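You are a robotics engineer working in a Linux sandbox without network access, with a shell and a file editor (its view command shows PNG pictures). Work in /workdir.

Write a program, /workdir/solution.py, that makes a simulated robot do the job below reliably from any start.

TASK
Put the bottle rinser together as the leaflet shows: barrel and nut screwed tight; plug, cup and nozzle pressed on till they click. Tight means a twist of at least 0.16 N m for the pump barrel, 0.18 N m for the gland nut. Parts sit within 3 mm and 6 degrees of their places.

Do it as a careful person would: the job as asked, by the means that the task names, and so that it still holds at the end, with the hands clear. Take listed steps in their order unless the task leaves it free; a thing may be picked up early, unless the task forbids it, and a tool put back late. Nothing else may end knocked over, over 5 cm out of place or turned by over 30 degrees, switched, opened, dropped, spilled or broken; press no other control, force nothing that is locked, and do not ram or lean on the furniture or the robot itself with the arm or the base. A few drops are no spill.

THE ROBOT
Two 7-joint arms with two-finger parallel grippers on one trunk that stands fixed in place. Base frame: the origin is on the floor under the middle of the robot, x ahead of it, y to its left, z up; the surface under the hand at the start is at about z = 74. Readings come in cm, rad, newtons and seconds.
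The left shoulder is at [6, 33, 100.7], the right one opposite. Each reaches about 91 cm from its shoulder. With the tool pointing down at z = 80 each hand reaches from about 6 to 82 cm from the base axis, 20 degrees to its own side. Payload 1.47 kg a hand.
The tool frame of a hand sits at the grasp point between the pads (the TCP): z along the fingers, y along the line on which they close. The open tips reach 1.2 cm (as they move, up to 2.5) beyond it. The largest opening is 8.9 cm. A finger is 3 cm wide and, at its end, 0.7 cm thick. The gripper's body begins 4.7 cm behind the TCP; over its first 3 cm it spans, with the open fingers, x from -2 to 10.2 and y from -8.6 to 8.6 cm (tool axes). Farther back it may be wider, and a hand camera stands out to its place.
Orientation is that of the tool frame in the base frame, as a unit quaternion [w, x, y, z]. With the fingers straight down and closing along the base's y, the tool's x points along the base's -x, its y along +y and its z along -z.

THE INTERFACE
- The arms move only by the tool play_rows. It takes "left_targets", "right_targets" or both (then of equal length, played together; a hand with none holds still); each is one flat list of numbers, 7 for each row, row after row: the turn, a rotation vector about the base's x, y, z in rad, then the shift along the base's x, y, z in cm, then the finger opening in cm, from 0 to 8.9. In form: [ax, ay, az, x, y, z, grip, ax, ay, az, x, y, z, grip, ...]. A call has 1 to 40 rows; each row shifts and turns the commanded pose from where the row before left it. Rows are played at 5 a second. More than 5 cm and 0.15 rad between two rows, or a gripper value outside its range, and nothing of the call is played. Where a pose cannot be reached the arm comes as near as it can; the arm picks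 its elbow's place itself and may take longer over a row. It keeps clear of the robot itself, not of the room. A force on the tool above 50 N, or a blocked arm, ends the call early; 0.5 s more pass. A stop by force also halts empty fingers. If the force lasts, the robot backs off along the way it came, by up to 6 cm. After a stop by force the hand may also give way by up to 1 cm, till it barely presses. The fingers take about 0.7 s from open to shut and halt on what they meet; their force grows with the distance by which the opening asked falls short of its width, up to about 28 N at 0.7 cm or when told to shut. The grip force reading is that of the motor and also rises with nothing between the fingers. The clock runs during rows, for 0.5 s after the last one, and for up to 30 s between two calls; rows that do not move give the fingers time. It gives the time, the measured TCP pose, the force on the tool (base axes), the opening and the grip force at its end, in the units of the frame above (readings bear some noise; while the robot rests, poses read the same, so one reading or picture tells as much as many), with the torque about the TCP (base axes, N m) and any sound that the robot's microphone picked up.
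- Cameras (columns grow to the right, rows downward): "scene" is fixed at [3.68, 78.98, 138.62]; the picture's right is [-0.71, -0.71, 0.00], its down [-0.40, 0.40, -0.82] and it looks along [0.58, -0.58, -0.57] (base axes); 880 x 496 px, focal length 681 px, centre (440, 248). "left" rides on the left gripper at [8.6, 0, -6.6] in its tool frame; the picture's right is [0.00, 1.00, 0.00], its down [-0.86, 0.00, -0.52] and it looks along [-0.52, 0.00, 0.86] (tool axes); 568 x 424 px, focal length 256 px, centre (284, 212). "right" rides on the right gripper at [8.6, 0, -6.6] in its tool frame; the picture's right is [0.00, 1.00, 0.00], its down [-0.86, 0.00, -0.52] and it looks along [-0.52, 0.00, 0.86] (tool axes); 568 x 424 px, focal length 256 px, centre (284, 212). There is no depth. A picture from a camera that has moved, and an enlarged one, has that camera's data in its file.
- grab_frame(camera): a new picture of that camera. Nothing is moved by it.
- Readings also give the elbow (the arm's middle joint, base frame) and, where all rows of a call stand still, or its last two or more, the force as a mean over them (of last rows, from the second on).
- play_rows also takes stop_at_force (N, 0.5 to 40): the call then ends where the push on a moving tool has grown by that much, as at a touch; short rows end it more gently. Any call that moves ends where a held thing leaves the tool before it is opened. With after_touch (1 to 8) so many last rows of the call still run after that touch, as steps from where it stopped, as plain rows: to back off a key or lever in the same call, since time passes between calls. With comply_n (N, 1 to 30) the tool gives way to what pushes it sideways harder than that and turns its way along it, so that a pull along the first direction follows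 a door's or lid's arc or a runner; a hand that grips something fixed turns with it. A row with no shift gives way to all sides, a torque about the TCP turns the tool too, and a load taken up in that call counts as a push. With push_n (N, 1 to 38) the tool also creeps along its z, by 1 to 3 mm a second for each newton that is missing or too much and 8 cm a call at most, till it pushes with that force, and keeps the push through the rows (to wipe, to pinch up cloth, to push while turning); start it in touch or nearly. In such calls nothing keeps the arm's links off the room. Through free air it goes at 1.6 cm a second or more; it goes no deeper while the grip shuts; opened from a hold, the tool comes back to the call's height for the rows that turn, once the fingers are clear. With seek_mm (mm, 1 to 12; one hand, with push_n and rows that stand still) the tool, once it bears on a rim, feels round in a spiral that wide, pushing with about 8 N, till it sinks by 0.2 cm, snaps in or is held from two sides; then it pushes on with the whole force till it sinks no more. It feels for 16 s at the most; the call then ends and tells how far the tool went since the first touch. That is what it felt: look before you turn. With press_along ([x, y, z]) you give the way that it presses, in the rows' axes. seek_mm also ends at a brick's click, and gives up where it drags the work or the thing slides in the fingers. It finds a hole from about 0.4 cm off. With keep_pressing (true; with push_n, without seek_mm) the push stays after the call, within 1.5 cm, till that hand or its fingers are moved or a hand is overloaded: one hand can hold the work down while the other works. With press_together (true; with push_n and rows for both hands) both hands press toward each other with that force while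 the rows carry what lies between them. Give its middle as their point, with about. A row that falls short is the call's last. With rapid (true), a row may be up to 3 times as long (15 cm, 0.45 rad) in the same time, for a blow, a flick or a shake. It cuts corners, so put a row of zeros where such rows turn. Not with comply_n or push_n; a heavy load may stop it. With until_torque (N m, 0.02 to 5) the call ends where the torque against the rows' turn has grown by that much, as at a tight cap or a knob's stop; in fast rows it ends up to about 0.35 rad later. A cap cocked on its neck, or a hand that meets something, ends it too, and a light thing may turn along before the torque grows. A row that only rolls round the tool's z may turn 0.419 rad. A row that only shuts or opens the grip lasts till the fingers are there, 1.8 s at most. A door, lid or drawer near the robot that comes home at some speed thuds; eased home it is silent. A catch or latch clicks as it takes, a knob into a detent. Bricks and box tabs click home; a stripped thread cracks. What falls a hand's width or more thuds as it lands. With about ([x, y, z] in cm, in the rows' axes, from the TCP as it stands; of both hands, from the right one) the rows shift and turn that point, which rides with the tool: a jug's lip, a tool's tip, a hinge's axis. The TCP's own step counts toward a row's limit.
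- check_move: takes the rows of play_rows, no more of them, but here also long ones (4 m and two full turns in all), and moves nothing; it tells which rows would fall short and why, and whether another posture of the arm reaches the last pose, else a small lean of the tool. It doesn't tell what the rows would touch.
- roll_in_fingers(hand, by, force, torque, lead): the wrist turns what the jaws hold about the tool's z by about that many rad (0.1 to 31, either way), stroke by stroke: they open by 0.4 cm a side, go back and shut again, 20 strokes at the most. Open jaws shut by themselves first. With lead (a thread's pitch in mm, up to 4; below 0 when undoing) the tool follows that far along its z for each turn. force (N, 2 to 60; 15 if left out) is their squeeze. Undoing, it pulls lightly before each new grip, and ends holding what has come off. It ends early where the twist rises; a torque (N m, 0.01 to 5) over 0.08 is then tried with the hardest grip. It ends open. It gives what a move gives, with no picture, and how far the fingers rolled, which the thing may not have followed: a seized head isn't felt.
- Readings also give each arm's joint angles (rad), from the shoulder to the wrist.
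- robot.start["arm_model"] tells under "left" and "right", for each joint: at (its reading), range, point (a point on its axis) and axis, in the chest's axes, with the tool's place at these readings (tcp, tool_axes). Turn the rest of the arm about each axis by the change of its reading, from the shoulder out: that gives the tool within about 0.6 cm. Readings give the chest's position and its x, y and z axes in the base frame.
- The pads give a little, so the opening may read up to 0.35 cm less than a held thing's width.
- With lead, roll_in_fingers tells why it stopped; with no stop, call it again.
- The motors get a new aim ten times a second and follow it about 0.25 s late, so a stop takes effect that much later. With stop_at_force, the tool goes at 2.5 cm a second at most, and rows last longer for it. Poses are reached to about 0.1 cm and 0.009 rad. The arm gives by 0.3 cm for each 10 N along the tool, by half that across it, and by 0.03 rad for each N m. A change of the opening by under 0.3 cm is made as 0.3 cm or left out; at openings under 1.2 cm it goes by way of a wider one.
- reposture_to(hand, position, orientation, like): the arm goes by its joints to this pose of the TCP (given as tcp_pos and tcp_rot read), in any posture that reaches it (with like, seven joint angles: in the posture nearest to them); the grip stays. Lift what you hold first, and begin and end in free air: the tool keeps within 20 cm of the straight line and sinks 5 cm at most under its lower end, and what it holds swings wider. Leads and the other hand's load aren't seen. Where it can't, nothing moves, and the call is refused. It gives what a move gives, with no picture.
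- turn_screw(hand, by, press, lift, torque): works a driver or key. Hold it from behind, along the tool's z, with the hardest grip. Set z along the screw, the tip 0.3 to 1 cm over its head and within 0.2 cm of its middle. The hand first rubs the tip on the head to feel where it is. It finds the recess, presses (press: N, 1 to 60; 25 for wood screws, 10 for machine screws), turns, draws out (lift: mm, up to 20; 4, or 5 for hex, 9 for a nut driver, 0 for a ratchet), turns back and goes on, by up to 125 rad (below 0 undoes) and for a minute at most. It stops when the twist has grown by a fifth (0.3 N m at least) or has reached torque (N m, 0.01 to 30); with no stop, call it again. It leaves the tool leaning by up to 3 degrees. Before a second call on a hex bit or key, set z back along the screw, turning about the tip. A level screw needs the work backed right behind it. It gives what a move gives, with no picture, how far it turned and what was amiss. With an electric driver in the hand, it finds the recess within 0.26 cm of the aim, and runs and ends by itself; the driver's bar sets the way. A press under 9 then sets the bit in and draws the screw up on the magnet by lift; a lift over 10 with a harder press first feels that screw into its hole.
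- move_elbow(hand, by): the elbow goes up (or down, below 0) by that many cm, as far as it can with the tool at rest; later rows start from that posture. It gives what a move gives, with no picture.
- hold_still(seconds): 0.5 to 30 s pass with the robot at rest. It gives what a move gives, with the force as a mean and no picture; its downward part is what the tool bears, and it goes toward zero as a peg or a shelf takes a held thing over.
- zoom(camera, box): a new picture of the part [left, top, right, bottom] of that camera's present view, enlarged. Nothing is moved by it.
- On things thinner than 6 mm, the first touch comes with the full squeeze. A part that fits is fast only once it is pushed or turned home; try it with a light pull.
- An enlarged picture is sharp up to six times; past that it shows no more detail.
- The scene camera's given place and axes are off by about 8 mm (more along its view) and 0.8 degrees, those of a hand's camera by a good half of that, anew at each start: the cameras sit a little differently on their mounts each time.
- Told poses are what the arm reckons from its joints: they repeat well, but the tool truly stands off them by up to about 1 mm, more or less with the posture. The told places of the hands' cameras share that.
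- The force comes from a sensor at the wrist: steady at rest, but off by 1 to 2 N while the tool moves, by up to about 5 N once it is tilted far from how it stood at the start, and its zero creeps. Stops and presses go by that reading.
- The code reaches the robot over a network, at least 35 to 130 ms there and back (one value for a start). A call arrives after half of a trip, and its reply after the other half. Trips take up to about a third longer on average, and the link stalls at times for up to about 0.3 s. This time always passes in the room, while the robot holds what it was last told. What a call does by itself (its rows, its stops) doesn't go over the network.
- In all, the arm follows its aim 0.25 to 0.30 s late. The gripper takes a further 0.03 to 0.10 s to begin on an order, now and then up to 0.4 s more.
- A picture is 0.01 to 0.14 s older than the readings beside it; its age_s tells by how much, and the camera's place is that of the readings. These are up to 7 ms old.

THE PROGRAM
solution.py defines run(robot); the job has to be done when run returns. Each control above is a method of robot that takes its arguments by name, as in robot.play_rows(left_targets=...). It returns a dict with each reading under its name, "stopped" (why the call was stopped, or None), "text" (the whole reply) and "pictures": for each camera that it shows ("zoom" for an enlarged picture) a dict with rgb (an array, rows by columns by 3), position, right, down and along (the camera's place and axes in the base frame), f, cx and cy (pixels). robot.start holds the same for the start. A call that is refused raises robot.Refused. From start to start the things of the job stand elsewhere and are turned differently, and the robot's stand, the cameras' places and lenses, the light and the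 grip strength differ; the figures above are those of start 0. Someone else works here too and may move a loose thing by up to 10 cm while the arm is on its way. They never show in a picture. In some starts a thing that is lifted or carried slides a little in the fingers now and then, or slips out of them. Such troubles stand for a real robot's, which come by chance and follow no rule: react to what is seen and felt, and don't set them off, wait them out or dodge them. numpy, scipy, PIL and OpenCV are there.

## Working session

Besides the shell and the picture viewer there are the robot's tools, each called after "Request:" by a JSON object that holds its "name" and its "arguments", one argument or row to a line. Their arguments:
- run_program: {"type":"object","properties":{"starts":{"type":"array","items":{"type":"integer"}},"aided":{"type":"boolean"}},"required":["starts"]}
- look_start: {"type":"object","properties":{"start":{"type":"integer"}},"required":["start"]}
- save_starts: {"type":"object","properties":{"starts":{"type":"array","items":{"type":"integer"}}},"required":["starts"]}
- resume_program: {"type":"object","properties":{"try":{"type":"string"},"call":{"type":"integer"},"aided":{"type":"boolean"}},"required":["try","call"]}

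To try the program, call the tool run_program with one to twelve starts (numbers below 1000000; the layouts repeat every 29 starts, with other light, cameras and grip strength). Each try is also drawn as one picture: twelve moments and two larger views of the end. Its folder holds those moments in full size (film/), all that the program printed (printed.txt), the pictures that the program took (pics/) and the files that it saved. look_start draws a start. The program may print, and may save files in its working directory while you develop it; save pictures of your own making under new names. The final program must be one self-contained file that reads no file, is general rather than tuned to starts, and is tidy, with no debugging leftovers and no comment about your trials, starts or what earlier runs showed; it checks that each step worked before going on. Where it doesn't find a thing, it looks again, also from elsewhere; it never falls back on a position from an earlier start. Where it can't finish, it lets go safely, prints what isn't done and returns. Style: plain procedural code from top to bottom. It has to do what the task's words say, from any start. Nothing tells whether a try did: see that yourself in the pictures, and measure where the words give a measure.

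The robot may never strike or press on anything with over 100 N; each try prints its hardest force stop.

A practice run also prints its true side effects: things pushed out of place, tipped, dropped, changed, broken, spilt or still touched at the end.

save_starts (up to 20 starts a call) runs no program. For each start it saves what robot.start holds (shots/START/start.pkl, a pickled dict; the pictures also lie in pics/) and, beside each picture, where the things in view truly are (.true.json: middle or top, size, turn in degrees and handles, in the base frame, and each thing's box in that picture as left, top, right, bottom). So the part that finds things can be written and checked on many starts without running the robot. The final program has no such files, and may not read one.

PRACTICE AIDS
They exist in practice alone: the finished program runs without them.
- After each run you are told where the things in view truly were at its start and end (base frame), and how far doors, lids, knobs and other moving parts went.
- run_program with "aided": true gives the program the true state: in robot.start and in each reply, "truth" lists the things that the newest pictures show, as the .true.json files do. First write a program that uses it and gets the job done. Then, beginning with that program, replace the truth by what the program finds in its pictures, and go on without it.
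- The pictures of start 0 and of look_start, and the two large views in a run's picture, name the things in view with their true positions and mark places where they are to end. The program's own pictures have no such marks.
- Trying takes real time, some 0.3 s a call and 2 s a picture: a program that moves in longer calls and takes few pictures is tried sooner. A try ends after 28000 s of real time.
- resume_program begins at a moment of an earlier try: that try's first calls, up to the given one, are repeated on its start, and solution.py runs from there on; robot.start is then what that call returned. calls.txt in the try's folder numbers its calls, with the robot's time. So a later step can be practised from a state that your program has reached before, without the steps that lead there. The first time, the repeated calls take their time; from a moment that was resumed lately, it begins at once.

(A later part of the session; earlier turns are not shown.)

```bash
cd /workdir && cat src/c_*.py src/d_*.py | head -c 29500
```

```text
# ---------------------------------------------------------------- pictures

def camera_pose(picture):
    left, _, right = np.linalg.svd(np.array([picture[k] for k in ("right", "down", "along")]).T)
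    return frame(picture["position"], left @ right)


def view_of(hand, picture):
    """A hand camera's picture with its calibrated camera and the tool's pose."""
    tool = frame(rig.reading[hand + "_tcp_pos"], camera_pose(picture)[:3, :3] @ CAMERA_AXES.T)
    return SimpleNamespace(hand=hand, rgb=picture["rgb"], f=picture["f"], blurred={}, tool=tool,
                           centre=np.array([picture["cx"], picture["cy"]]) - 0.5,
                           camera=tool @ rig.mount[hand], opening=opening_of(hand))


def project(view, points):
    local = carry(inverse(view.camera), points)
    return view.centre + view.f * local[..., :2] / np.maximum(local[..., 2:], 0.1)


def zoom_on(hand, middle, radius):
    """An enlarged picture that shows a ball of this radius round the middle."""
    size, f = rig.picture_size[hand], rig.focal[hand]
    local = carry(inverse(tool_pose(hand) @ rig.mount[hand]), middle)
    depth = max(local[2], 1.0)
    half = size * np.clip(f * radius * np.linalg.norm(local) / depth ** 2 / size[1], 1 / 12, 0.5)
    centre = np.clip(size / 2 + f * local[:2] / depth, half, size - half)
    box = np.clip(np.r_[centre - half, centre + half], 0, np.r_[size, size])
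    return view_of(hand, call("zoom", camera=hand, box=box.tolist())["pictures"]["zoom"])


def blurred(view, sigma):
    level = int(np.clip(round(2 * np.log2(sigma / 0.7)), 0, 8))
    if level not in view.blurred:
        view.blurred[level] = cv2.GaussianBlur(view.rgb, (0, 0), 0.7 * 2 ** (level / 2))
    return view.blurred[level]


def log_colours(view, sigma, dark=4):
    return np.log(cv2.GaussianBlur(view.rgb.astype(np.float32), (0, 0), max(sigma, 0.7)) + dark)


def sample(image, pixels):
    return cv2.remap(image, pixels.astype(np.float32), None, cv2.INTER_LINEAR,
                     borderMode=cv2.BORDER_REPLICATE)


# ---------------------------------------------------------------- fitting a part to its edges

ON_TABLE = (1, 1, 1e-4, 1e-4, 1e-4, 0.05)
SETTLED = (0.5, 0.5, 0.002, 0.001, 0.001, 0.2)
UPRIGHT = (1, 1, 1, 1e-4, 1e-4, 1e-4)
FREE = (0.5, 0.5, 0.5, 0.2, 0.2, 0.2)


def behind_section(section, points, eye):
    """Which points a body of revolution hides from the eye, all in the body's frame."""
    ray = eye - points
    rise = np.where(np.abs(ray[:, 2:]) < 1e-3, 1e-3, ray[:, 2:])
    (radius, height), (widen, climb) = section[:-1].T, np.diff(section, axis=0).T
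    first, further = (height - points[:, 2:]) / rise, climb / rise
    x, y = points[:, :1] + first * ray[:, :1], points[:, 1:2] + first * ray[:, 1:2]
    dx, dy = further * ray[:, :1], further * ray[:, 1:2]
    a = dx * dx + dy * dy - widen * widen
    a = np.where(np.abs(a) < 1e-12, 1e-12, a)
    b = x * dx + y * dy - radius * widen
    square = b * b - a * (x * x + y * y - radius * radius)
    hidden = np.zeros(a.shape, bool)
    for sign in (-1, 1):
        share = (-b + sign * np.sqrt(np.maximum(square, 0))) / a
        along = first + share * further
        hidden |= (square > 0) & (share >= 0) & (share <= 1) & (along > 1e-4) & (along < 1)
    return hidden.any(axis=1)


def behind_parts(parts, points, eye):
    hidden, rays = np.zeros(len(points), bool), unit(points - eye)
    for name, pose in parts:
        middle = middle_of(name, pose) - eye
        near = ~hidden & (middle @ middle - (rays @ middle) ** 2 < size_of(name) ** 2)
        if near.any():
            to_part = inverse(pose)
            hidden[near] = behind_section(SECTIONS[name], carry(to_part, points[near]), carry(to_part, eye))
    return hidden


def behind_fingers(view, points, margin=0.05):
    to_tool = inverse(view.tool)
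    eye = carry(to_tool, view.camera[:3, 3])
    ray = (carry(to_tool, points) - eye + 1e-9)[:, None, None]
    ends = (finger_boxes(view.opening) + [[-margin], [margin]] - eye) / ray
    enter, leave = ends.min(axis=2).max(axis=2), ends.max(axis=2).min(axis=2)
    return ((enter < leave) & (enter > 0) & (enter < 1)).any(axis=1)


def section_edges(section, eye):
    """Points and directions of a body's creases and outline that the eye sees, in its frame."""
    steps = np.diff(section, axis=0)
    normals = unit(np.c_[steps[:, 1], -steps[:, 0]])
    found = []
    for index, ((radius, height), (widen, climb)) in enumerate(zip(section, steps)):
        if radius > 0:
            angles = np.linspace(0, 2 * np.pi, int(np.clip(40 * radius, 24, 120)), endpoint=False)
            normal = unit(normals[index] + normals[index - 1] + 1e-6)
            found.append(np.c_[angles, np.tile([radius, height, *normal, 0, 1, 0],
                                               (len(angles), 1))])
        if climb > 0.2:
            cosine = (radius + widen * (eye[2] - height) / climb) / (np.hypot(*eye[:2]) + 1e-6)
            shares = np.linspace(0.1, 0.9, int(np.clip(7 * np.hypot(widen, climb), 2, 30)))
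            for sign in (-1, 1) if abs(cosine) < 1 else ():
                angle = np.arctan2(eye[1], eye[0]) + sign * np.arccos(cosine)
                found.append(np.c_[np.full(len(shares), angle),
                                   section[index] + shares[:, None] * steps[index],
                                   np.tile([*normals[index], widen, 0, climb], (len(shares), 1))])
    angles, radii, heights, outward, upward, *direction = np.concatenate(found).T[:, :, None]
    out = np.c_[np.cos(angles), np.sin(angles), 0 * angles]
    points = radii * out + heights * UP
    directions = direction[0] * out + direction[1] * np.cross(UP, out) + direction[2] * UP
    seen = ~behind_section(section, points + 0.006 * (outward * out + upward * UP), eye)
    return points[seen], unit(directions[seen])


def line_edges(corners):
    points = np.linspace(corners[:-1], corners[1:], 60, axis=1)
    return points.reshape(-1, 3), np.repeat(unit(np.diff(corners, axis=0)), 60, axis=0)


def part_edges(name, eye):
    """The edges of a part that the eye sees, in the part's frame."""
    if name == "leaflet":
        return line_edges(LEAFLET)
    if name in BOARDS:
        points, directions = line_edges(rim_of(name))
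        facing = (np.cross(directions, UP) * (eye - points)).sum(axis=1) > 0
        return np.r_[points, points[facing] - UP], np.r_[directions, directions[facing]]
    if name == "ball":
        angles = np.linspace(0, 2 * np.pi, 60, endpoint=False)
        ring = np.array([heading(a) for a in angles]) @ tipped(unit(eye - 0.7 * UP)).T
        return 0.7 * (UP + ring), np.cross(unit(eye), ring)
    points, directions = section_edges(SECTIONS[name], eye)
    if name == "grid":
        more = section_edges(SECTIONS["hub"], eye)
        seen = ~behind_section(SECTIONS["hub"], points, eye) & (points[:, 2] > 0.5)
        return np.r_[points[seen], more[0]], np.r_[directions[seen], more[1]]
    return points, directions


def edges_in(view, name, pose, others=()):
    """The part's edges in the base frame, less those that are hidden or outside the picture."""
    eye = view.camera[:3, 3]
    points, directions = part_edges(name, carry(inverse(pose), eye))
    points, directions = carry(pose, points), directions @ pose[:3, :3].T
    pixels = project(view, points)
    seen = ((pixels > 3) & (pixels < np.array(view.rgb.shape[1::-1]) - 4)).all(axis=1)
    seen &= ~behind_fingers(view, points)
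    seen[seen] = ~behind_parts(others, points[seen], eye)
    return points[seen], directions[seen]


def match_edges(view, points, directions, reach):
    """Looks across each model edge for an edge of the picture, about this far.

    Gives the way across the edge in space, how far the picture's edge lies that way, and its
    strength from 0 to 1.
    """
    if not len(points):
        return np.zeros((0, 3)), np.zeros(0), np.zeros(0)
    pixels = project(view, points)
    along = unit(project(view, points + 0.01 * directions) - pixels)
    across = np.c_[-along[:, 1], along[:, 0]]
    depth = (points - view.camera[:3, 3]) @ view.camera[:3, 2]
    slope = np.c_[across * view.f, -(across * (pixels - view.centre)).sum(axis=1)]
    slope = slope @ view.camera[:3, :3].T / depth[:, None]
    scale = np.linalg.norm(slope, axis=1)
    step = max(reach * np.median(scale) / 7, 0.5)
    offsets = np.arange(-9, 10) * step
    line = pixels[:, None] + across[:, None] * offsets[:, None]
    colours = np.mean([sample(blurred(view, 0.9 * step), line + along[:, None] * aside)
                       for aside in np.array([-1.5, 0, 1.5]) * max(step, 1.5)], axis=0)
    change = np.linalg.norm(colours[:, 2:] - colours[:, :-2], axis=2)
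    before, here, after = change[:, :-2], change[:, 1:-1], change[:, 2:]
    where = offsets[2:-2] + step * (after - before) / np.maximum(4 * here - 2 * (after + before), 1e-6)
    strength = here ** 2 / (here ** 2 + 8 ** 2) * (here >= before) * (here >= after)
    best = (strength * here ** 0.3 * np.exp(-0.5 * (where / (3.5 * step)) ** 2)).argmax(axis=1)
    pick = np.arange(len(best)), best
    return slope / scale[:, None], np.where(strength[pick] > 0, where[pick], 0) / scale, strength[pick]


def robust_step(slopes, misses, strengths, reach, slack, so_far):
    """The change of the unknowns that best removes the misses, with outliers weighed down."""
    change = np.zeros(len(slack))
    for tolerance in reach * np.array([1, 0.5, 0.33, 0.33]):
        weights = strengths / (1 + ((misses - slopes @ change) / tolerance) ** 2) ** 2 / (2 * reach) ** 2
        change = np.linalg.solve(slopes.T @ (slopes * weights[:, None]) + np.diag(slack ** -2.0),
                                 slopes.T @ (weights * misses) - so_far / slack ** 2)
    return change


def motion_slopes(points, ways, basis):
    """How far points go along their ways as they shift along and turn about the basis's axes."""
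    return np.c_[ways @ basis[:3, :3], np.cross(points - basis[:3, 3], ways) @ basis[:3, :3]]


def nudge(change):
    return frame(change[:3], turn(change[3:]))


def fit(name, pose, views, reaches, slack, basis=None, others=()):
    """Moves a part's pose onto its edges in the views, looking less and less far.

    The slack says how freely it shifts along and turns about the axes of the basis.
    """
    if basis is None:
        basis = frame(middle_of(name, pose) if name in SECTIONS else pose[:3, 3])
    start, total = pose, np.zeros(6)
    for reach in np.repeat(reaches, 2):
        slopes, misses, strengths = [], [], []
        for view in views:
            points, directions = edges_in(view, name, pose, others)
            ways, miss, strength = match_edges(view, points, directions, reach)
            slopes.append(motion_slopes(points, ways, basis @ frame(total[:3])))
            misses.append(miss)
            strengths.append(strength)
        total += robust_step(np.concatenate(slopes), np.concatenate(misses),
                             np.concatenate(strengths), reach, np.array(slack, float), total)
        pose = basis @ nudge(total) @ inverse(basis) @ start
    return pose


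def agreement(name, pose, view, others=()):
    """The share of the part's visible edges that lie on an edge of the picture."""
    points, directions = edges_in(view, name, pose, others)
    if len(points) < 20:
        return 0.0
    tolerance = max(0.03, 1.2 * np.linalg.norm(pose[:3, 3] - view.camera[:3, 3]) / view.f)
    _, misses, strengths = match_edges(view, points, directions, 1.5 * tolerance)
    return float(np.mean(strengths * np.exp(-0.5 * (misses / tolerance) ** 2)))


# ---------------------------------------------------------------- finding the boards and the leaflet

def polygons_of(view, clouds):
    """A mask of the picture that covers each of these convex clouds of points."""
    mask = np.zeros(view.rgb.shape[:2], np.uint8)
    for cloud in clouds:
        pixels = np.clip(project(view, cloud), -2e4, 2e4).astype(np.int32)
        cv2.fillConvexPoly(mask, cv2.convexHull(pixels), 1)
    return mask


def corners_of(box):
    return np.stack(np.meshgrid(*np.transpose(box)), axis=-1).reshape(-1, 3)


def finger_mask(view):
    boxes = finger_boxes(view.opening) + [[-0.12], [0.12]]
    boxes[..., 2] = np.maximum(boxes[..., 2], -5.5)
    return polygons_of(view, [carry(view.tool, corners_of(box)) for box in boxes])


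def plan_view(views, level):
    """The mean of the views' pictures, laid on a level plane; rows run along x, columns along y."""
    points = np.stack(np.meshgrid(np.arange(20, 105, 0.25), np.arange(-60, 80, 0.25), [level],
                                  indexing="ij"), axis=-1)[:, :, 0]
    total = np.full(points.shape[:2] + (4,), 1e-6)
    for view in views:
        free = np.pad(1.0 - finger_mask(view)[1:-1, 1:-1], 1)
        colours = log_colours(view, 1.4)
        colours -= np.median(colours[free > 0], axis=0)
        layer = sample(np.dstack([colours * free[..., None], free]), project(view, points))
        total += layer * (unit(view.camera[:3, 3] - points)[..., 2:] ** 4)
    return (total[..., :3] / total[..., 3:]).astype(np.float32)


def find_rectangle(plan, size, level, sides, taken=()):
    """Where a rectangle's rim is highest in the plan, against what lies outside these sides."""
    x, y = np.mgrid[-100:101, -100:101] * 0.25
    best = (-np.inf,)
    for yaw in np.radians(np.arange(-24, 25, 1.5)):
        along, across = x * np.cos(yaw) + y * np.sin(yaw), y * np.cos(yaw) - x * np.sin(yaw)
        beyond = np.array([-along, along, -across, across]) - np.repeat(size, 2)[:, None, None] / 2
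        outside, wanted = beyond.max(axis=0), np.isin(beyond.argmax(axis=0), sides)
        pattern = -np.sign(outside) * np.clip(1.3 - np.abs(outside), 0, 0.5) * wanted
        score = cv2.filter2D(plan, -1, (pattern - pattern.sum() * abs(pattern) / abs(pattern).sum()))
        for pose in taken:
            spot = np.round((pose[1::-1, 3] - [-60, 20]) / 0.25).astype(int)
            cv2.circle(score, spot.tolist(), 80, -1e9, -1)
        row, column = np.unravel_index(score.argmax(), score.shape)
        if score[row, column] > best[0]:
            best = score[row, column], frame([20 + row / 4, column / 4 - 60, level], turn(UP * yaw))
    return best[1]


def find_furniture(views):
    plan = plan_view(views, TABLE + 1)
    wooden = np.abs(plan[..., 0] + plan[..., 2] - 2 * plan[..., 1]) < 0.25
    brown = np.clip(plan[..., 0] - plan[..., 1], -0.1, 0.15) * 3 - np.clip(plan[..., 1], -0.8, 0.3)
    brown = np.where(wooden, brown, 0.3).astype(np.float32)
    rig.boards = {}
    for name, size in BOARDS.items():
        pose = find_rectangle(brown, size, TABLE + 1, (0, 1, 2, 3), rig.boards.values())
        fits = [fit(name, pose @ frame([0, aside, 0]), views, (0.3, 0.12), ON_TABLE)
                for aside in (-0.6, 0, 0.6)]
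        rig.boards[name] = max(fits, key=lambda f: sum(agreement(name, f, view) for view in views))
    plan = plan_view(views, TABLE)
    pale = np.clip(plan[..., 2] - plan[..., 0], 0, 0.2) * (np.arange(len(plan)) > 220)[:, None]
    pose = find_rectangle(pale.astype(np.float32), (6, 42), TABLE, (0, 2, 3)) @ frame([-3, 0, 0])
    rig.leaflet = fit("leaflet", pose, views, (0.5, 0.25, 0.12), ON_TABLE)
    rig.ground = np.full(MAP_SHAPE, TABLE, np.float32)
    for name, pose in rig.boards.items():
        paint(rig.ground, carry(pose, rim_of(name)), TABLE + 1)
        for x, y, radius, height, hole in PEGS[name]:
            paint(rig.ground, carry(pose, [x, y, 0] + radius * CIRCLE), TABLE + 1 + height)
            if hole:
                paint(rig.ground, carry(pose, [x, y, 0] + hole * CIRCLE), TABLE + 1)
    for share in np.linspace(0, 1, 120):
        x, y, z = share * LEAFLET[0] + (1 - share) * LEAFLET[1]
        paint(rig.ground, carry(rig.leaflet, [(x, y, 0), (x, -y, 0), (20, -y, 0), (20, y, 0)]), TABLE + z)


# ---------------------------------------------------------------- height maps

MAP_CORNER, MAP_SHAPE, MAP_CELL = np.array([0, -90]), (1200, 1900), 0.1
CIRCLE = np.array([heading(angle) for angle in np.linspace(0, 2 * np.pi, 32, endpoint=False)])


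def cells_of(points):
    cells = np.round((points[..., :2] - MAP_CORNER) / MAP_CELL).astype(np.int32)
    cells = np.clip(cells, 0, np.array(MAP_SHAPE) - 1)
    return cells[..., 0], cells[..., 1]


def paint(heights, corners, height):
    cv2.fillConvexPoly(heights, np.stack(cells_of(corners)[::-1], axis=1), float(height))


def floor_under(points):
    """The height of what a thing would lie on at these places."""
    floor = rig.ground[cells_of(points)]
    if "bowl" in rig.fitted:
        inside = np.linalg.norm(points[..., :2] - rig.bowl[:2, 3], axis=-1) < 8
        floor = np.where(inside, TABLE + (6.4 if "grid" in rig.fitted else 0.8), floor)
    return floor


def rest_error(name, pose):
    """How far the part floats over what it could lie on, or is sunk into it."""
    points = carry(pose, surface_of(name, 0.08 * size_of(name)))
    gaps = points[:, 2] - floor_under(points + 0.2 * CIRCLE[::8, None])
    return max(gaps.min(), -gaps.max(axis=0).min(), 0)


# ---------------------------------------------------------------- finding the parts

def scale_of(view):
    """About how many pixels a cm takes on the table."""
    ray = view.camera[:3, :3] @ np.r_[(view.rgb.shape[1::-1] - 2 * view.centre) / 2 / view.f, 1]
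    return view.f * -ray[2] / (view.camera[2, 3] - TABLE - 2)


def colour_masks(view, colour):
    """Masks of what looks like this colour, from a lenient one to a strict one."""
    picture = log_colours(view, scale_of(view) / 40)
    red, blue = picture[..., 0] - picture[..., 1], picture[..., 2] - picture[..., 1]
    if colour == "red":
        return [(red > 0.3) & (red + blue > level) for level in (0.25, 0.5)]
    if colour == "orange":
        return [(red > level) & (red + blue < 0.35) & (2 * red + blue > 0) for level in (0.48, 0.56)]
    if colour == "yellow":
        return [(blue < level) & (red > 0) & (red < 0.55) for level in (-0.65, -0.9)]
    if colour == "green":
        return [(red < level) & (blue < 0) for level in (0.0, -0.15)]
    if colour == "blue":
        return [(blue > level) & (blue > red + level) for level in (-0.12, -0.03, 0.08)]
    if colour == "black":
        return [(picture.max(axis=2) < np.log(level)) & (abs(red + blue) < 0.25) & (blue < 0.1)
                for level in (80, 64, 50, 40, 31)]
    if colour == "white":
        pale = blue - red
        plain = (abs(red + blue) < 0.2) & (pale < 0)
        return [plain & (pale > level) for level in np.median(pale) + np.arange(-0.03, 0.3, 0.04)]
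    speckles = speckle_in(view), speckle_in(view, cv2.MORPH_BLACKHAT)
    return [speckle > level for speckle in speckles for level in (0.07, 0.12, 0.2, 0.33)]


def disc(radius):
    return cv2.getStructuringElement(cv2.MORPH_ELLIPSE, (2 * int(radius) + 3,) * 2)


def speckle_in(view, kind=cv2.MORPH_TOPHAT):
    """How much the picture glitters round each pixel, as bright steel does."""
    scale = scale_of(view)
    grey = log_colours(view, scale / 45, 10)[..., 1]
    glints = cv2.morphologyEx(grey, kind, disc(0.12 * scale))
    return cv2.morphologyEx(glints, cv2.MORPH_CLOSE, disc(0.2 * scale))


def outlines_in(view, colour, covered):
    """Each patch of the colour as the planes through the eye that touch it from all sides.

    A plane is (normal, offset, weight); it weighs little where something cuts the patch off.
    """
    cut = cv2.dilate(np.pad(covered[1:-1, 1:-1], 1, constant_values=1), np.ones((7, 7)))
    sides = np.array([heading(a)[:2] for a in np.arange(24) * np.pi / 12])
    speck = disc((0.1 if colour == "steel" else 0.04) * scale_of(view))
    outlines = []
    for mask in colour_masks(view, colour):
        mask = cv2.morphologyEx((mask & (covered == 0)).astype(np.uint8), cv2.MORPH_OPEN, speck)
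        for contour in cv2.findContours(mask, cv2.RETR_LIST, cv2.CHAIN_APPROX_SIMPLE)[0]:
            if cv2.contourArea(contour, True) < -(0.4 * scale_of(view)) ** 2:
                touch = contour[(contour[:, 0] @ sides.T).argmax(axis=0), 0]
                offsets = ((touch - view.centre) * sides).sum(axis=1) + 0.5
                normals = unit(np.c_[sides, -offsets / view.f]) @ view.camera[:3, :3].T
                weights = np.where(cut[touch[:, 1], touch[:, 0]], 1e-3, 1.0)
                outlines.append(np.c_[normals, normals @ view.camera[:3, 3], weights])
    return outlines


def extent_of(name, axes, normals):
    """How far a part with each of these axes reaches from its middle along each normal."""
    section = SECTIONS[name] if name != "grid" else np.r_[SECTIONS[name], SECTIONS["hub"]]
    radii, heights = cv2.convexHull(section.astype(np.float32))[:, 0].T
    cosines = (axes @ normals.T)[..., None]
    return (cosines * (heights - height_of(name) / 2)
            + np.sqrt(np.maximum(1 - cosines ** 2, 0)) * radii).max(axis=2)


def axes_to_try(name, count):
    """Axes spread evenly over all the ways that the part may lie; the first is upright."""
    lowest = {"bowl": 1, "grid": 0.9, "seal": 0, "strainer": 0, "spring": 0}.get(name, -1)
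    rises = np.linspace(1, lowest, int(count * (1 - lowest) / 2) + 1)
    angles, flat = 2.39996 * np.arange(len(rises)), np.sqrt(1 - rises ** 2)
    return np.c_[flat * np.cos(angles), flat * np.sin(angles), rises]


def fit_outline(name, planes, axes, floor=TABLE + 0.6, firmness=0.02):
    """For each axis, where the part's middle lies within the planes, and how well it fits."""
    planes = np.r_[planes, [[0, 0, -1, -floor, firmness]]]
    normals, weights = planes[:, :3], planes[:, 4]
    wanted = planes[:, 3] - extent_of(name, axes, normals)
    tolerance = 0.07 + 0.025 * size_of(name)
    trust = np.ones_like(wanted)
    for width in (8, 4, 2, 1.5):
        weighted = (trust * weights)[:, None] * normals.T
        middles = np.linalg.solve(weighted @ normals, weighted @ wanted[..., None])[..., 0]
        misses = (middles @ normals.T - wanted) / tolerance
        trust = 1 / (1 + (misses / width) ** 2) ** 2
        trust[:, -1] = 1
    quality = (1 / (1 + misses[:, :-1] ** 2)) @ weights[:-1] / (0.3 + 0.7 * weights[:-1]).sum()
    return middles, quality / (1 + (misses[:, -1] * tolerance / 2.5) ** 4)


def pose_from(name, middle, axis):
    return frame(middle - axis * height_of(name) / 2, tipped(axis))


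def covered_in(view, name):
    """Where the fingers, or things that could be taken for the part, are in the picture."""
    clouds = [carry(rig.leaflet, LEAFLET)] if COLOURS[name] in ("white", "steel") else []
    if name == "ball":
        clouds += [(carry(pose, surface_of(other, 0.5)) + 0.25 * CIRCLE[::8, None]).reshape(-1, 3)
                   for other, pose in things("ball")
                   if other != "bowl" and unit(pose[:3, 3] - view.camera[:3, 3]) @ view.camera[:3, 2] > 0.4]
    return finger_mask(view) | polygons_of(view, clouds)


def on_table(point):
    """Whether a part could be there; the leaflet shows pictures of all of them."""
    ahead, aside, _ = carry(inverse(rig.leaflet), point)
    return 20 < point[0] < 95 and abs(point[1]) < 75 and (ahead < -0.6 or abs(aside) > 24)


def sightings_of(name, views):
    """Patches in the shape of the part as (quality, middle, view's index, planes), best first."""
    found, axes = [], axes_to_try(name, 150)
    for index, view in enumerate(views):
        for planes in outlines_in(view, COLOURS[name], covered_in(view, name)):
            if fit_outline(name, planes, axes[::12])[1].max() > 0.1:
                middles, quality = fit_outline(name, planes, axes)
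                found.append((quality.max(), middles[quality.argmax()], index, planes))
    found = [s for s in found if s[0] > 0.25 and on_table(s[1])]
    return sorted(found, key=lambda s: -s[0])


def in_sight(view, point, share=0.48):
    pixel = project(view, point) / view.rgb.shape[1::-1]
    return (abs(pixel - 0.5) < share).all() and not behind_fingers(view, point[None], 0.2)[0]


def ball_places(views):
    """Small pale and glittering spots as (score, pose), best first."""
    points = np.stack(np.meshgrid(np.arange(24, 88, 0.15), np.arange(-55, 65, 0.15), [0],
                                  indexing="ij"), axis=-1)[:, :, 0]
    floor = cv2.morphologyEx(floor_under(points), cv2.MORPH_OPEN, disc(8))
    points[..., 2] = floor + 0.95
    total, count = np.zeros((2,) + floor.shape)
    for view in views:
        picture = log_colours(view, 1)
        free = np.pad(1 - covered_in(view, "ball")[1:-1, 1:-1], 1).astype(np.float32)
        pale = np.clip(picture[..., 2] - picture[..., 0], -0.8, 0)
        pale, glitter, free = np.moveaxis(sample(np.dstack([pale, speckle_in(view), free]),
                                                 project(view, points)), 2, 0)
        pale, glitter = (cv2.morphologyEx(cv2.GaussianBlur(layer, (0, 0), 1.6), cv2.MORPH_TOPHAT, disc(6))
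                         for layer in (pale, glitter))
        free = cv2.erode(free, disc(1))
        total += np.tanh(3.2 * np.sqrt(pale * glitter)) * free
        count += free
    score, found = total / np.maximum(count, 1.5), []
    for _ in range(5):
        best = np.unravel_index(score.argmax(), score.shape)
        found.append((score[best], frame([*points[best][:2], floor[best]])))
        cv2.circle(score, (int(best[1]), int(best[0])), 12, 0, -1)
    return found


def best_pose(name, planes, views, presence):
    """The pose that best explains the planes and the views' edges, as (score, pose)."""
    axes, options = axes_to_try(name, 3000), []
    middles, quality = fit_outline(name, planes, axes)
    left = quality * (quality > 0.6 * quality.max())
    while left.max() > 0 and len(options) < 4:
        best = left.argmax()
        left *= axes @ axes[best] < 0.9
        options.append((quality[best], pose_from(name, middles[best], axes[best]), FREE))
    for floor in np.unique(floor_under(middles[quality.argmax()] + CIRCLE))[:3]:
        for chosen in (axes[:1], np.r_[CIRCLE, CIRCLE @ turn(UP * np.pi / 32)]):
            middles, quality = fit_outline(name, planes, chosen, floor, 1e4)
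            best = quality.argmax()
            if quality[best] > 0.4 * options[0][0]:
                options.append((quality[best], pose_from(name, middles[best], chosen[best]), SETTLED))
    results = []
    for quality, pose, slack in options:
        score = quality * presence
        if name != "spring":
            pose = fit(name, pose, views, (0.25, 0.12, 0.06), slack)
            score = 0.3 * score + 0.7 * np.mean([agreement(name, pose, view) for view in views])
        score *= 0.3 + 0.7 * np.mean([in_sight(view, middle_of(name, pose), 0.5) for view in views])
        score *= 1 - 0.4 * min(rest_error(name, pose), 0.7) - 0.08 * (pose[2, 2] < -0.7)
        results.append((score * (1.05 if slack == SETTLED else 1), pose))
    return max(results, key=lambda result: result[0])


def locate(name, views):
    """The part's most likely poses in these views as (score, pose), best first."""
    if name == "ball":
        return ball_places(views)
    sightings, results = sightings_of(name, views), []
    while sightings and len(results) < 4:
        spot = sightings[0][1]
        near = [(s[3][:, :3] @ spot - s[3][:, 3]).max() < 0.4 or s is sightings[0] for s in sightings]
        group = {s[2]: s[3] for s, close in reversed(list(zip(sightings, near))) if close}
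        sightings = [s for s, close in zip(sightings, near) if not close]
        seeing = [view for index, view in enumerate(views) if index in group or in_sight(view, spot)]
        presence = len(group) / max(len(seeing), 2)
        results.append(best_pose(name, np.concatenate(list(group.values())), seeing, presence))
    return sorted(results, key=lambda result: -result[0])
```

```bash
cd /workdir && cat src/e_*.py src/f_*.py
```

```text
# ---------------------------------------------------------------- keeping clear of things

BODY_BOXES = np.array([[(-2.4, -5, -13), (3, 5, -4.7)], [(6.5, -2.2, -10), (11, 2.2, -5.4)],
                       [(2, -1.5, -18), (9, 1.5, -8)], [(-4.8, -4.8, -32), (4.8, 4.8, -13)]])
YAWS = np.arange(24) * np.pi / 12


def hand_boxes(opening):
    return np.concatenate([finger_boxes(opening), BODY_BOXES])


@cache
def hand_points(opening):
    """Points all over the hand in the tool frame, closest together on the fingers."""
    clouds = []
    for low, high in hand_boxes(opening):
        spacing = np.clip(-0.2 * high[2], 0.35, 1.6)
        steps = [np.linspace(a, b, int((b - a) / spacing) + 2) for a, b in zip(low, high)]
        points = np.stack(np.meshgrid(*steps), axis=-1).reshape(-1, 3)
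        clouds.append(points[((points == low) | (points == high)).any(axis=1)])
    return np.concatenate(clouds)


def points_of(name, pose):
    return carry(pose, surface_of(name, 0.2 + 0.05 * size_of(name)))


def obstacles(but=None):
    return np.concatenate([points_of(*thing) for thing in things(but)] + [np.zeros((0, 3))])


def clearance(tool, opening, points):
    """How far the hand stays from the furniture and from these points, up to 0.6 cm."""
    local = hand_points(round(opening, 1))
    hand = carry(tool, local) + np.outer(np.where(local[:, 2] > -1, 0.12, -0.4), UP)
    hand = hand[(hand[:, 2] < TABLE + 3) | (hand[:, 0] > rig.leaflet[0, 3] - 8)]
    room = 0.0
    for margin in (0.15, 0.35, 0.6):
        if (hand[:, 2] < rig.ground[cells_of(hand + margin * CIRCLE[::8, None])]).any():
            break
        room = margin
    near = carry(inverse(tool), points)
    near = near[(np.abs(near - [3, 0, -14]) < [9, 9.5, 18]).all(axis=1), None]
    boxes = hand_boxes(opening)
    outside = np.maximum(boxes[:, 0] - near, near - boxes[:, 1]).clip(0)
    return np.linalg.norm(outside, axis=2).min(initial=room)


def rise_needed(points, margin=1.5):
    """How far these points must rise to pass over everything; below 0 if they could sink."""
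    rise = (rig.ground[cells_of(points + [margin, 0, 0])] - points[:, 2]).max()
    for name, pose in things():
        middle, cloud = middle_of(name, pose), points_of(name, pose)
        radius = np.linalg.norm(cloud[:, :2] - middle[:2], axis=1).max()
        over = np.linalg.norm(points[:, :2] - middle[:2], axis=1) < radius + margin
        rise = max(rise, cloud[:, 2].max() - points[over, 2].min(initial=1e3))
    return rise + margin


def moving_points(hand, wider):
    """Points of the hand and of what it holds, in the tool frame."""
    clouds = [hand_points(round(opening, 1))[::5] for opening in (opening_of(hand), wider)]
    return np.concatenate(clouds + ([points_of(*rig.held[hand])] if rig.held[hand] else []))


def way_over(hand, goal, joints, opening):
    """Poses that lead up, across over everything and down to the goal.

    The wrist turns the way that its joints allow, and does so well in front of the leaflet.
    """
    start, first, cloud = rig.aim[hand], joints_of(hand), moving_points(hand, opening)
    distance = np.linalg.norm((goal - start)[:2, 3])
    count = int(max(np.abs(joints - first).max() / 0.25, distance / 3)) + 1
    shares = np.linspace(0, 1, count + 1)
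    axes = [start[:3, :3]] + [arm_pose(hand, first + share * (joints - first))[0][:3, :3]
                              for share in shares[1:-1]] + [goal[:3, :3]]
    line = [frame(start[:3, 3] + share * (goal - start)[:3, 3], turned)
            for share, turned in zip(shares, axes)]
    ways = []
    for limit in (200, 66, 56):
        way = [start] + [shifted(pose, [min(limit - pose[0, 3], 0), 0, 0]) for pose in line] + [goal]
        level = max(pose[2, 3] + rise_needed(carry(pose, cloud)) for pose in way)
        if distance > 6:
            level = max(level, TABLE + 9 - min((cloud @ turned[2]).min() for turned in axes))
        ways.append((level - 0.02 * min(limit, 76), way, level))
        if level < TABLE + 17:
            break
    _, way, level = min(ways, key=lambda option: option[0])
    way = [shifted(pose, UP * max(level - pose[2, 3], 0)) for pose in way]
    return way[:1] + [pose for last, pose in zip(way, way[1:]) if np.abs(pose - last).max() > 1e-3]


def go(hand, poses, step=3.5, **options):
    """A move that must not be stopped."""
    if poses and play(hand, rows_through(hand, poses, step), **options)["stopped"]:
        raise Trouble(f"the {hand} hand was stopped: {rig.reading['stopped']}")


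def travel(hand, goal, opening=None):
    """Takes the hand to the goal, changing its opening once it is up; the other makes room first."""
    if rig.working not in (None, hand):
        park(rig.working)
    rig.working, joints = hand, posture_for(hand, goal)
    if joints is None:
        raise Trouble(f"the {hand} hand can't reach a pose")
    opening = rig.grip[hand] if opening is None else opening
    way = way_over(hand, goal, joints, opening)
    if way[0][2, 3] > rig.aim[hand][2, 3] + 0.1:
        go(hand, way[:1], 2.5)
    rig.grip[hand] = opening
    go(hand, way[1:] or way, 3.0 if rig.held[hand] else 4.5)
    short = np.linalg.norm(difference(tool_pose(hand), way[-1]) * np.repeat([15, 1], 3))
    if short > 2 or abs(joints_of(hand)[4] - joints[4]) > 1.8:
        rise(hand, TABLE + 26)
        reposture(hand, shifted(way[-1], UP * max(TABLE + 26 - way[-1][2, 3], 0)), joints)
    if np.abs(rig.aim[hand] - goal).max() > 1e-3:
        go(hand, [goal], 2.5, **({"stop_at_force": 10} if rig.held[hand] else {}))


def rise(hand, level):
    go(hand, [shifted(rig.aim[hand], UP * max(level - rig.aim[hand][2, 3], 0))], 2.5)


def parking_pose(hand):
    return pointing_down([28, 42 * SIDE[hand], TABLE + 26], 1.4 * SIDE[hand])


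def park(hand):
    """Takes the empty hand aside, and brings its elbow back if that has swung far round."""
    rig.working, pose = None, parking_pose(hand)
    travel(hand, pose, OPEN)
    if abs(joints_of(hand)[0] - posture_for(hand, pose)[0]) > 1.3:
        reposture(hand, pose, posture_for(hand, pose))
    rig.working = None


def effort(hand, tool):
    """A rough price for holding the tool so: far out, across, turned round or after a change."""
    away = flange_of(hand, tool)
    facing = unit(away[:2]) @ unit(tool[:2, 0])
    return (max(np.linalg.norm(away) - 62, 0) / 30 + max(-SIDE[hand] * tool[1, 3] - 5, 0) / 15
            + 0.1 * (1 - facing) + 0.5 * (facing < -0.85) + 0.3 * (rig.working not in (None, hand)))


def awkwardness(joints):
    """A price for a wrist that is near the end of its turn, straight or bent backward."""
    return max(abs(joints[6]) - 2.4, 0) + np.clip(0.3 - joints[5], 0, 0.4) + max(abs(joints[4]) - 1.2, 0)


def cheapest_first(options, surcharge):
    """Yields options, given as (price, ...), by their price plus a surcharge that is slow to
    work out; a surcharge of None rules an option out."""
    queue = sorted((option[0], index, False) for index, option in enumerate(options))
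    while queue:
        price, index, final = heapq.heappop(queue)
        if final:
            yield options[index][1:]
        elif (more := surcharge(*options[index][1:])) is not None:
            heapq.heappush(queue, (price + more, index, True))


def approach_of(tool):
    """The way that is nearest to straight up and slides the pads along themselves."""
    return unit(UP - tool[2, 1] * tool[:3, 1])


def tightness(hand, tool, openings, points):
    """A price for how narrowly the hand gets to this pose, or None if it doesn't."""
    room = 1.0
    for back in (0, 1, 2.5, 5):
        room = min(room, clearance(shifted(tool, back * approach_of(tool)), openings[0], points))
        if room < 0.1:
            return None
    joints = posture_for(hand, tool)
    if joints is None or clearance(tool, openings[1], np.zeros((0, 3))) < 0.1:
        return None
    return 3 * max(0.45 - room, 0) + awkwardness(joints)


# ---------------------------------------------------------------- looking round

def close_up(hand, name, pose, spare=0.8):
    return zoom_on(hand, middle_of(name, pose), 1.1 * size_of(name) + spare)


def wide_view(hand):
    """The camera's whole view, put together from four enlarged quarters."""
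    half = rig.picture_size[hand] / 2
    boxes = [np.r_[half * corner, half * corner + half] for corner in ((0, 0), (1, 0), (0, 1), (1, 1))]
    tiles = [view_of(hand, call("zoom", camera=hand, box=box.tolist())["pictures"]["zoom"])
             for box in boxes]
    tiles[0].rgb = np.vstack([np.hstack([tile.rgb for tile in tiles[k:k + 2]]) for k in (0, 2)])
    return tiles[0]


def survey():
    """Views of the whole table, each time from another line."""
    x, height = ((57, 26), (42, 30), (61, 27))[rig.surveys % 3]
    rig.surveys += 1
    views = []
    for hand, stops in (("left", (44, 22, 0)), ("right", (-2, -24))):
        for y in stops:
            look_from(hand, pointing_down([x, y, TABLE + height], SIDE[hand] * np.pi / 2))
            views.append(wide_view(hand))
    return views


def look_pose(hand, point, yaw, pitches, distance):
    """A pose in free air that points the camera at the point, as (price, tool, joints), or None."""
    for price, pitch in enumerate(pitches):
        tool = pointing_down((0, 0, 0), yaw, pitch)
        camera = tool @ rig.mount[hand]
        tool = shifted(tool, point - distance * camera[:3, 2] - camera[:3, 3])
        lift = max(rise_needed(carry(tool, hand_points(OPEN)[::5]), 2), TABLE + 15 - tool[2, 3], 0)
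        tool = shifted(tool, lift * UP)
        joints = posture_for(hand, tool) if lift < 9 else None
        if joints is not None and joints[5] > 0.2:
            return 0.2 * price + 0.03 * lift + effort(hand, tool) + awkwardness(joints), tool, joints
    return None


def hidden_share(name, pose, eye):
    points = points_of(name, pose)
    return behind_parts(things(name), points[::len(points) // 40 + 1], eye).mean()


def two_looks(name, pose, distance=25):
    """A hand and two poses of it that show the part freely from two sides."""
    pairs, middle = [], middle_of(name, pose)
    for hand in HANDS:
        looks = []
        for yaw in YAWS[::2] + rig.chance.uniform(0, 0.5) if SIDE[hand] * middle[1] > -18 else ():
            if look := look_pose(hand, middle, yaw, (0, 0.25, -0.25, -0.45), distance):
                price, tool, joints = look
                price += 2 * hidden_share(name, pose, (tool @ rig.mount[hand])[:3, 3])
                looks.append((price, yaw, joints[6], tool))
        for first, second in permutations(looks, 2):
            turning = abs(first[2] - joints_of(hand)[6]) + abs(second[2] - first[2]) + abs(second[2])
            price = first[0] + second[0] + np.cos(first[1] - second[1]) ** 2 + 0.04 * turning
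            pairs.append((price, hand, (first[3], second[3])))
    if not pairs:
        raise Trouble(f"no hand can look at the {name}")
    return min(pairs, key=lambda pair: pair[0])[1:]


def look_from(hand, tool):
    if abs(joints_of(hand)[0]) > 2.5:
        if rig.working not in (None, hand):
            park(rig.working)
        park(hand)
    travel(hand, tool, OPEN)
    rest(hand)


def taken_by_other(name, pose, claimed):
    """Whether a sighting is only another part, whose place is known."""
    middle = middle_of(name, pose)
    return any(np.linalg.norm(middle - middle_of(other, place)) < max(1.2, 0.4 * size_of(other))
               for other, place in claimed if other not in (name, "bowl"))


def find_parts(views):
    """Notes where the parts that aren't fitted lie, and other places where they might."""
    wanted = [name for name in COLOURS if name not in rig.fitted and name != "bowl"]
    before, rig.loose = rig.loose, {name: pose for name, pose in rig.loose.items() if name == "bowl"}
    rig.guesses = {name: [] for name in COLOURS}
    for names in ([name for name in wanted if name != "ball"], {"ball"} & set(wanted)):
        found = [(score * (1.4 if np.linalg.norm((pose - before.get(name, 0))[:2, 3]) < 1.5 else 1), name, pose)
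                 for name in names for score, pose in locate(name, views)]
        for score, name, pose in sorted(found, key=lambda sighting: -sighting[0]):
            if name not in rig.loose and not taken_by_other(name, pose, things()):
                rig.loose[name] = pose
            else:
                rig.guesses[name].append(pose)


def find_bowl(views):
    """The bowl's pose from the outline of its colour."""
    sightings = sightings_of("bowl", views)
    if not sightings:
        raise Trouble("the bowl is not in sight")
    return frame([*sightings[0][1][:2], TABLE])


def take_stock():
    """Looks over the whole table, and into the bowl, for the loose parts."""
    views = survey()
    if "bowl" in rig.fitted:
        hand, tools = two_looks("bowl", rig.bowl, 22)
        for tool in tools:
            look_from(hand, tool)
            views.append(see_bowl(hand))
    else:
        rig.loose["bowl"] = fit("bowl", find_bowl(views), views, (0.6, 0.3, 0.12), (1, 1) + (1e-4,) * 4)
    find_parts(views)


def look_closely(name, guess):
    """Two close views of a place; gives them if they show the part, and notes its pose."""
    for _ in range(2):
        try:
            hand, tools = two_looks(name, guess)
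        except Trouble:
            return None
        views = []
        for tool in tools:
            look_from(hand, tool)
            views.append(close_up(hand, name, guess, 2.2))
        found = [(score, pose) for score, pose in locate(name, views)
                 if not taken_by_other(name, pose, things())]
        if not found:
            return None
        for score, pose in found:
            if np.linalg.norm(middle_of(name, pose) - middle_of(name, guess)) < 2.2 and score > 0.3:
                rig.loose[name] = pose
                return views
        guess = found[0][1]
    return None


def seek(name):
    """Close views of a loose part, wherever it has got to."""
    for surveys_left in (3, 2, 1, 0):
        guesses = [rig.loose[name]] if name in rig.loose else []
        for guess in guesses + (rig.guesses[name][:2] if surveys_left < 3 else []):
            if views := look_closely(name, guess):
                return views
        if surveys_left:
            take_stock()
    raise Lost(f"the {name} is nowhere to be seen")


def see_bowl(hand):
    """Refits the bowl to a new picture from where the hand is."""
    others = things("bowl") + ([(rig.held[hand][0], held_pose(hand))] if rig.held[hand] else [])
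    view = close_up(hand, "bowl", rig.bowl, 0)
    bowl = fit("bowl", rig.bowl, [view], (0.4, 0.2, 0.1, 0.05), UPRIGHT, others=others)
    if agreement("bowl", bowl, view, others) < 0.25:
        wide = zoom_on(hand, rig.bowl[:3, 3], 40)
        bowl = fit("bowl", find_bowl([wide]), [wide], (0.8, 0.4, 0.2, 0.1), UPRIGHT)
        if agreement("bowl", bowl, wide) < 0.25 or np.linalg.norm(bowl - rig.bowl) > 12:
            raise Trouble("the bowl is not where it was")
    rig.bowl = frame([*bowl[:2, 3], TABLE])
    return view


# ---------------------------------------------------------------- calibrating the hand cameras

def calibration_views(hand, bowl, count):
    middle, looks = middle_of("bowl", bowl), []
    for index, yaw in enumerate(YAWS):
        pitches = ((0, -0.25, -0.45), (-0.25, 0, -0.45), (0.3, 0, -0.25))[index % 3]
        if look := look_pose(hand, middle, yaw, pitches, (24, 31)[index % 2]):
            looks.append(look)
    looks.sort(key=lambda look: look[2][6] * np.sign(-joints_of(hand)[6] or 1))
    if len(looks) < 3:
        raise Trouble(f"the {hand} hand can't look at the bowl")
    views = []
    for index in np.unique(np.linspace(0, len(looks) - 1, count).round().astype(int)):
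        look_from(hand, looks[index][1])
        views.append(close_up(hand, "bowl", bowl, 1.5))
    return views


def remount(hand, mount, views):
    rig.mount[hand] = mount
    for view in views:
        view.camera = view.tool @ rig.mount[view.hand]


def calibrate(hand, bowl, count):
    """Finds how the camera truly sits on the hand from views of the bowl; gives the bowl's pose."""
    views, mount = calibration_views(hand, bowl, count), rig.mount[hand]
    slopes, places = [[0, 0, 0, 0, 0, 3], *(0.03 * np.eye(6)[:3])], [3 * TABLE, 0, 0, 0]
    for view in views:
        for _, middle, _, _ in sightings_of("bowl", [view])[:1]:
            alone = fit("bowl", pose_from("bowl", middle, UP), [view], (0.5, 0.25, 0.1), UPRIGHT)
            slopes += np.c_[-view.camera[:3, :3], np.eye(3)].tolist()
            places += alone[:3, 3].tolist()
    rough = np.linalg.lstsq(np.array(slopes), np.array(places), rcond=None)[0]
    total = np.r_[rough[:3], 0, 0, 0, rough[3:] - [*rough[3:5], TABLE]]
    slack = np.array([0.6, 0.6, 0.6, 0.01, 0.01, 0.01, 1, 1, 0.02])
    for reach in np.repeat([0.5, 0.25, 0.12, 0.06, 0.05], 2):
        remount(hand, mount @ nudge(total[:6]), views)
        bowl = frame([*rough[3:5], TABLE] + total[6:])
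        matches = []
        for view in views:
            points, directions = edges_in(view, "bowl", bowl)
            ways, misses, strengths = match_edges(view, points, directions, reach)
            matches.append((np.c_[-motion_slopes(points, ways, view.camera), ways], misses, strengths))
        total += robust_step(*map(np.concatenate, zip(*matches)), reach, slack, total)
    if min(agreement("bowl", bowl, view) for view in views) < 0.35:
        rig.mount[hand] = mount
        raise Trouble(f"the {hand} camera's views of the bowl don't agree")
    return bowl
```

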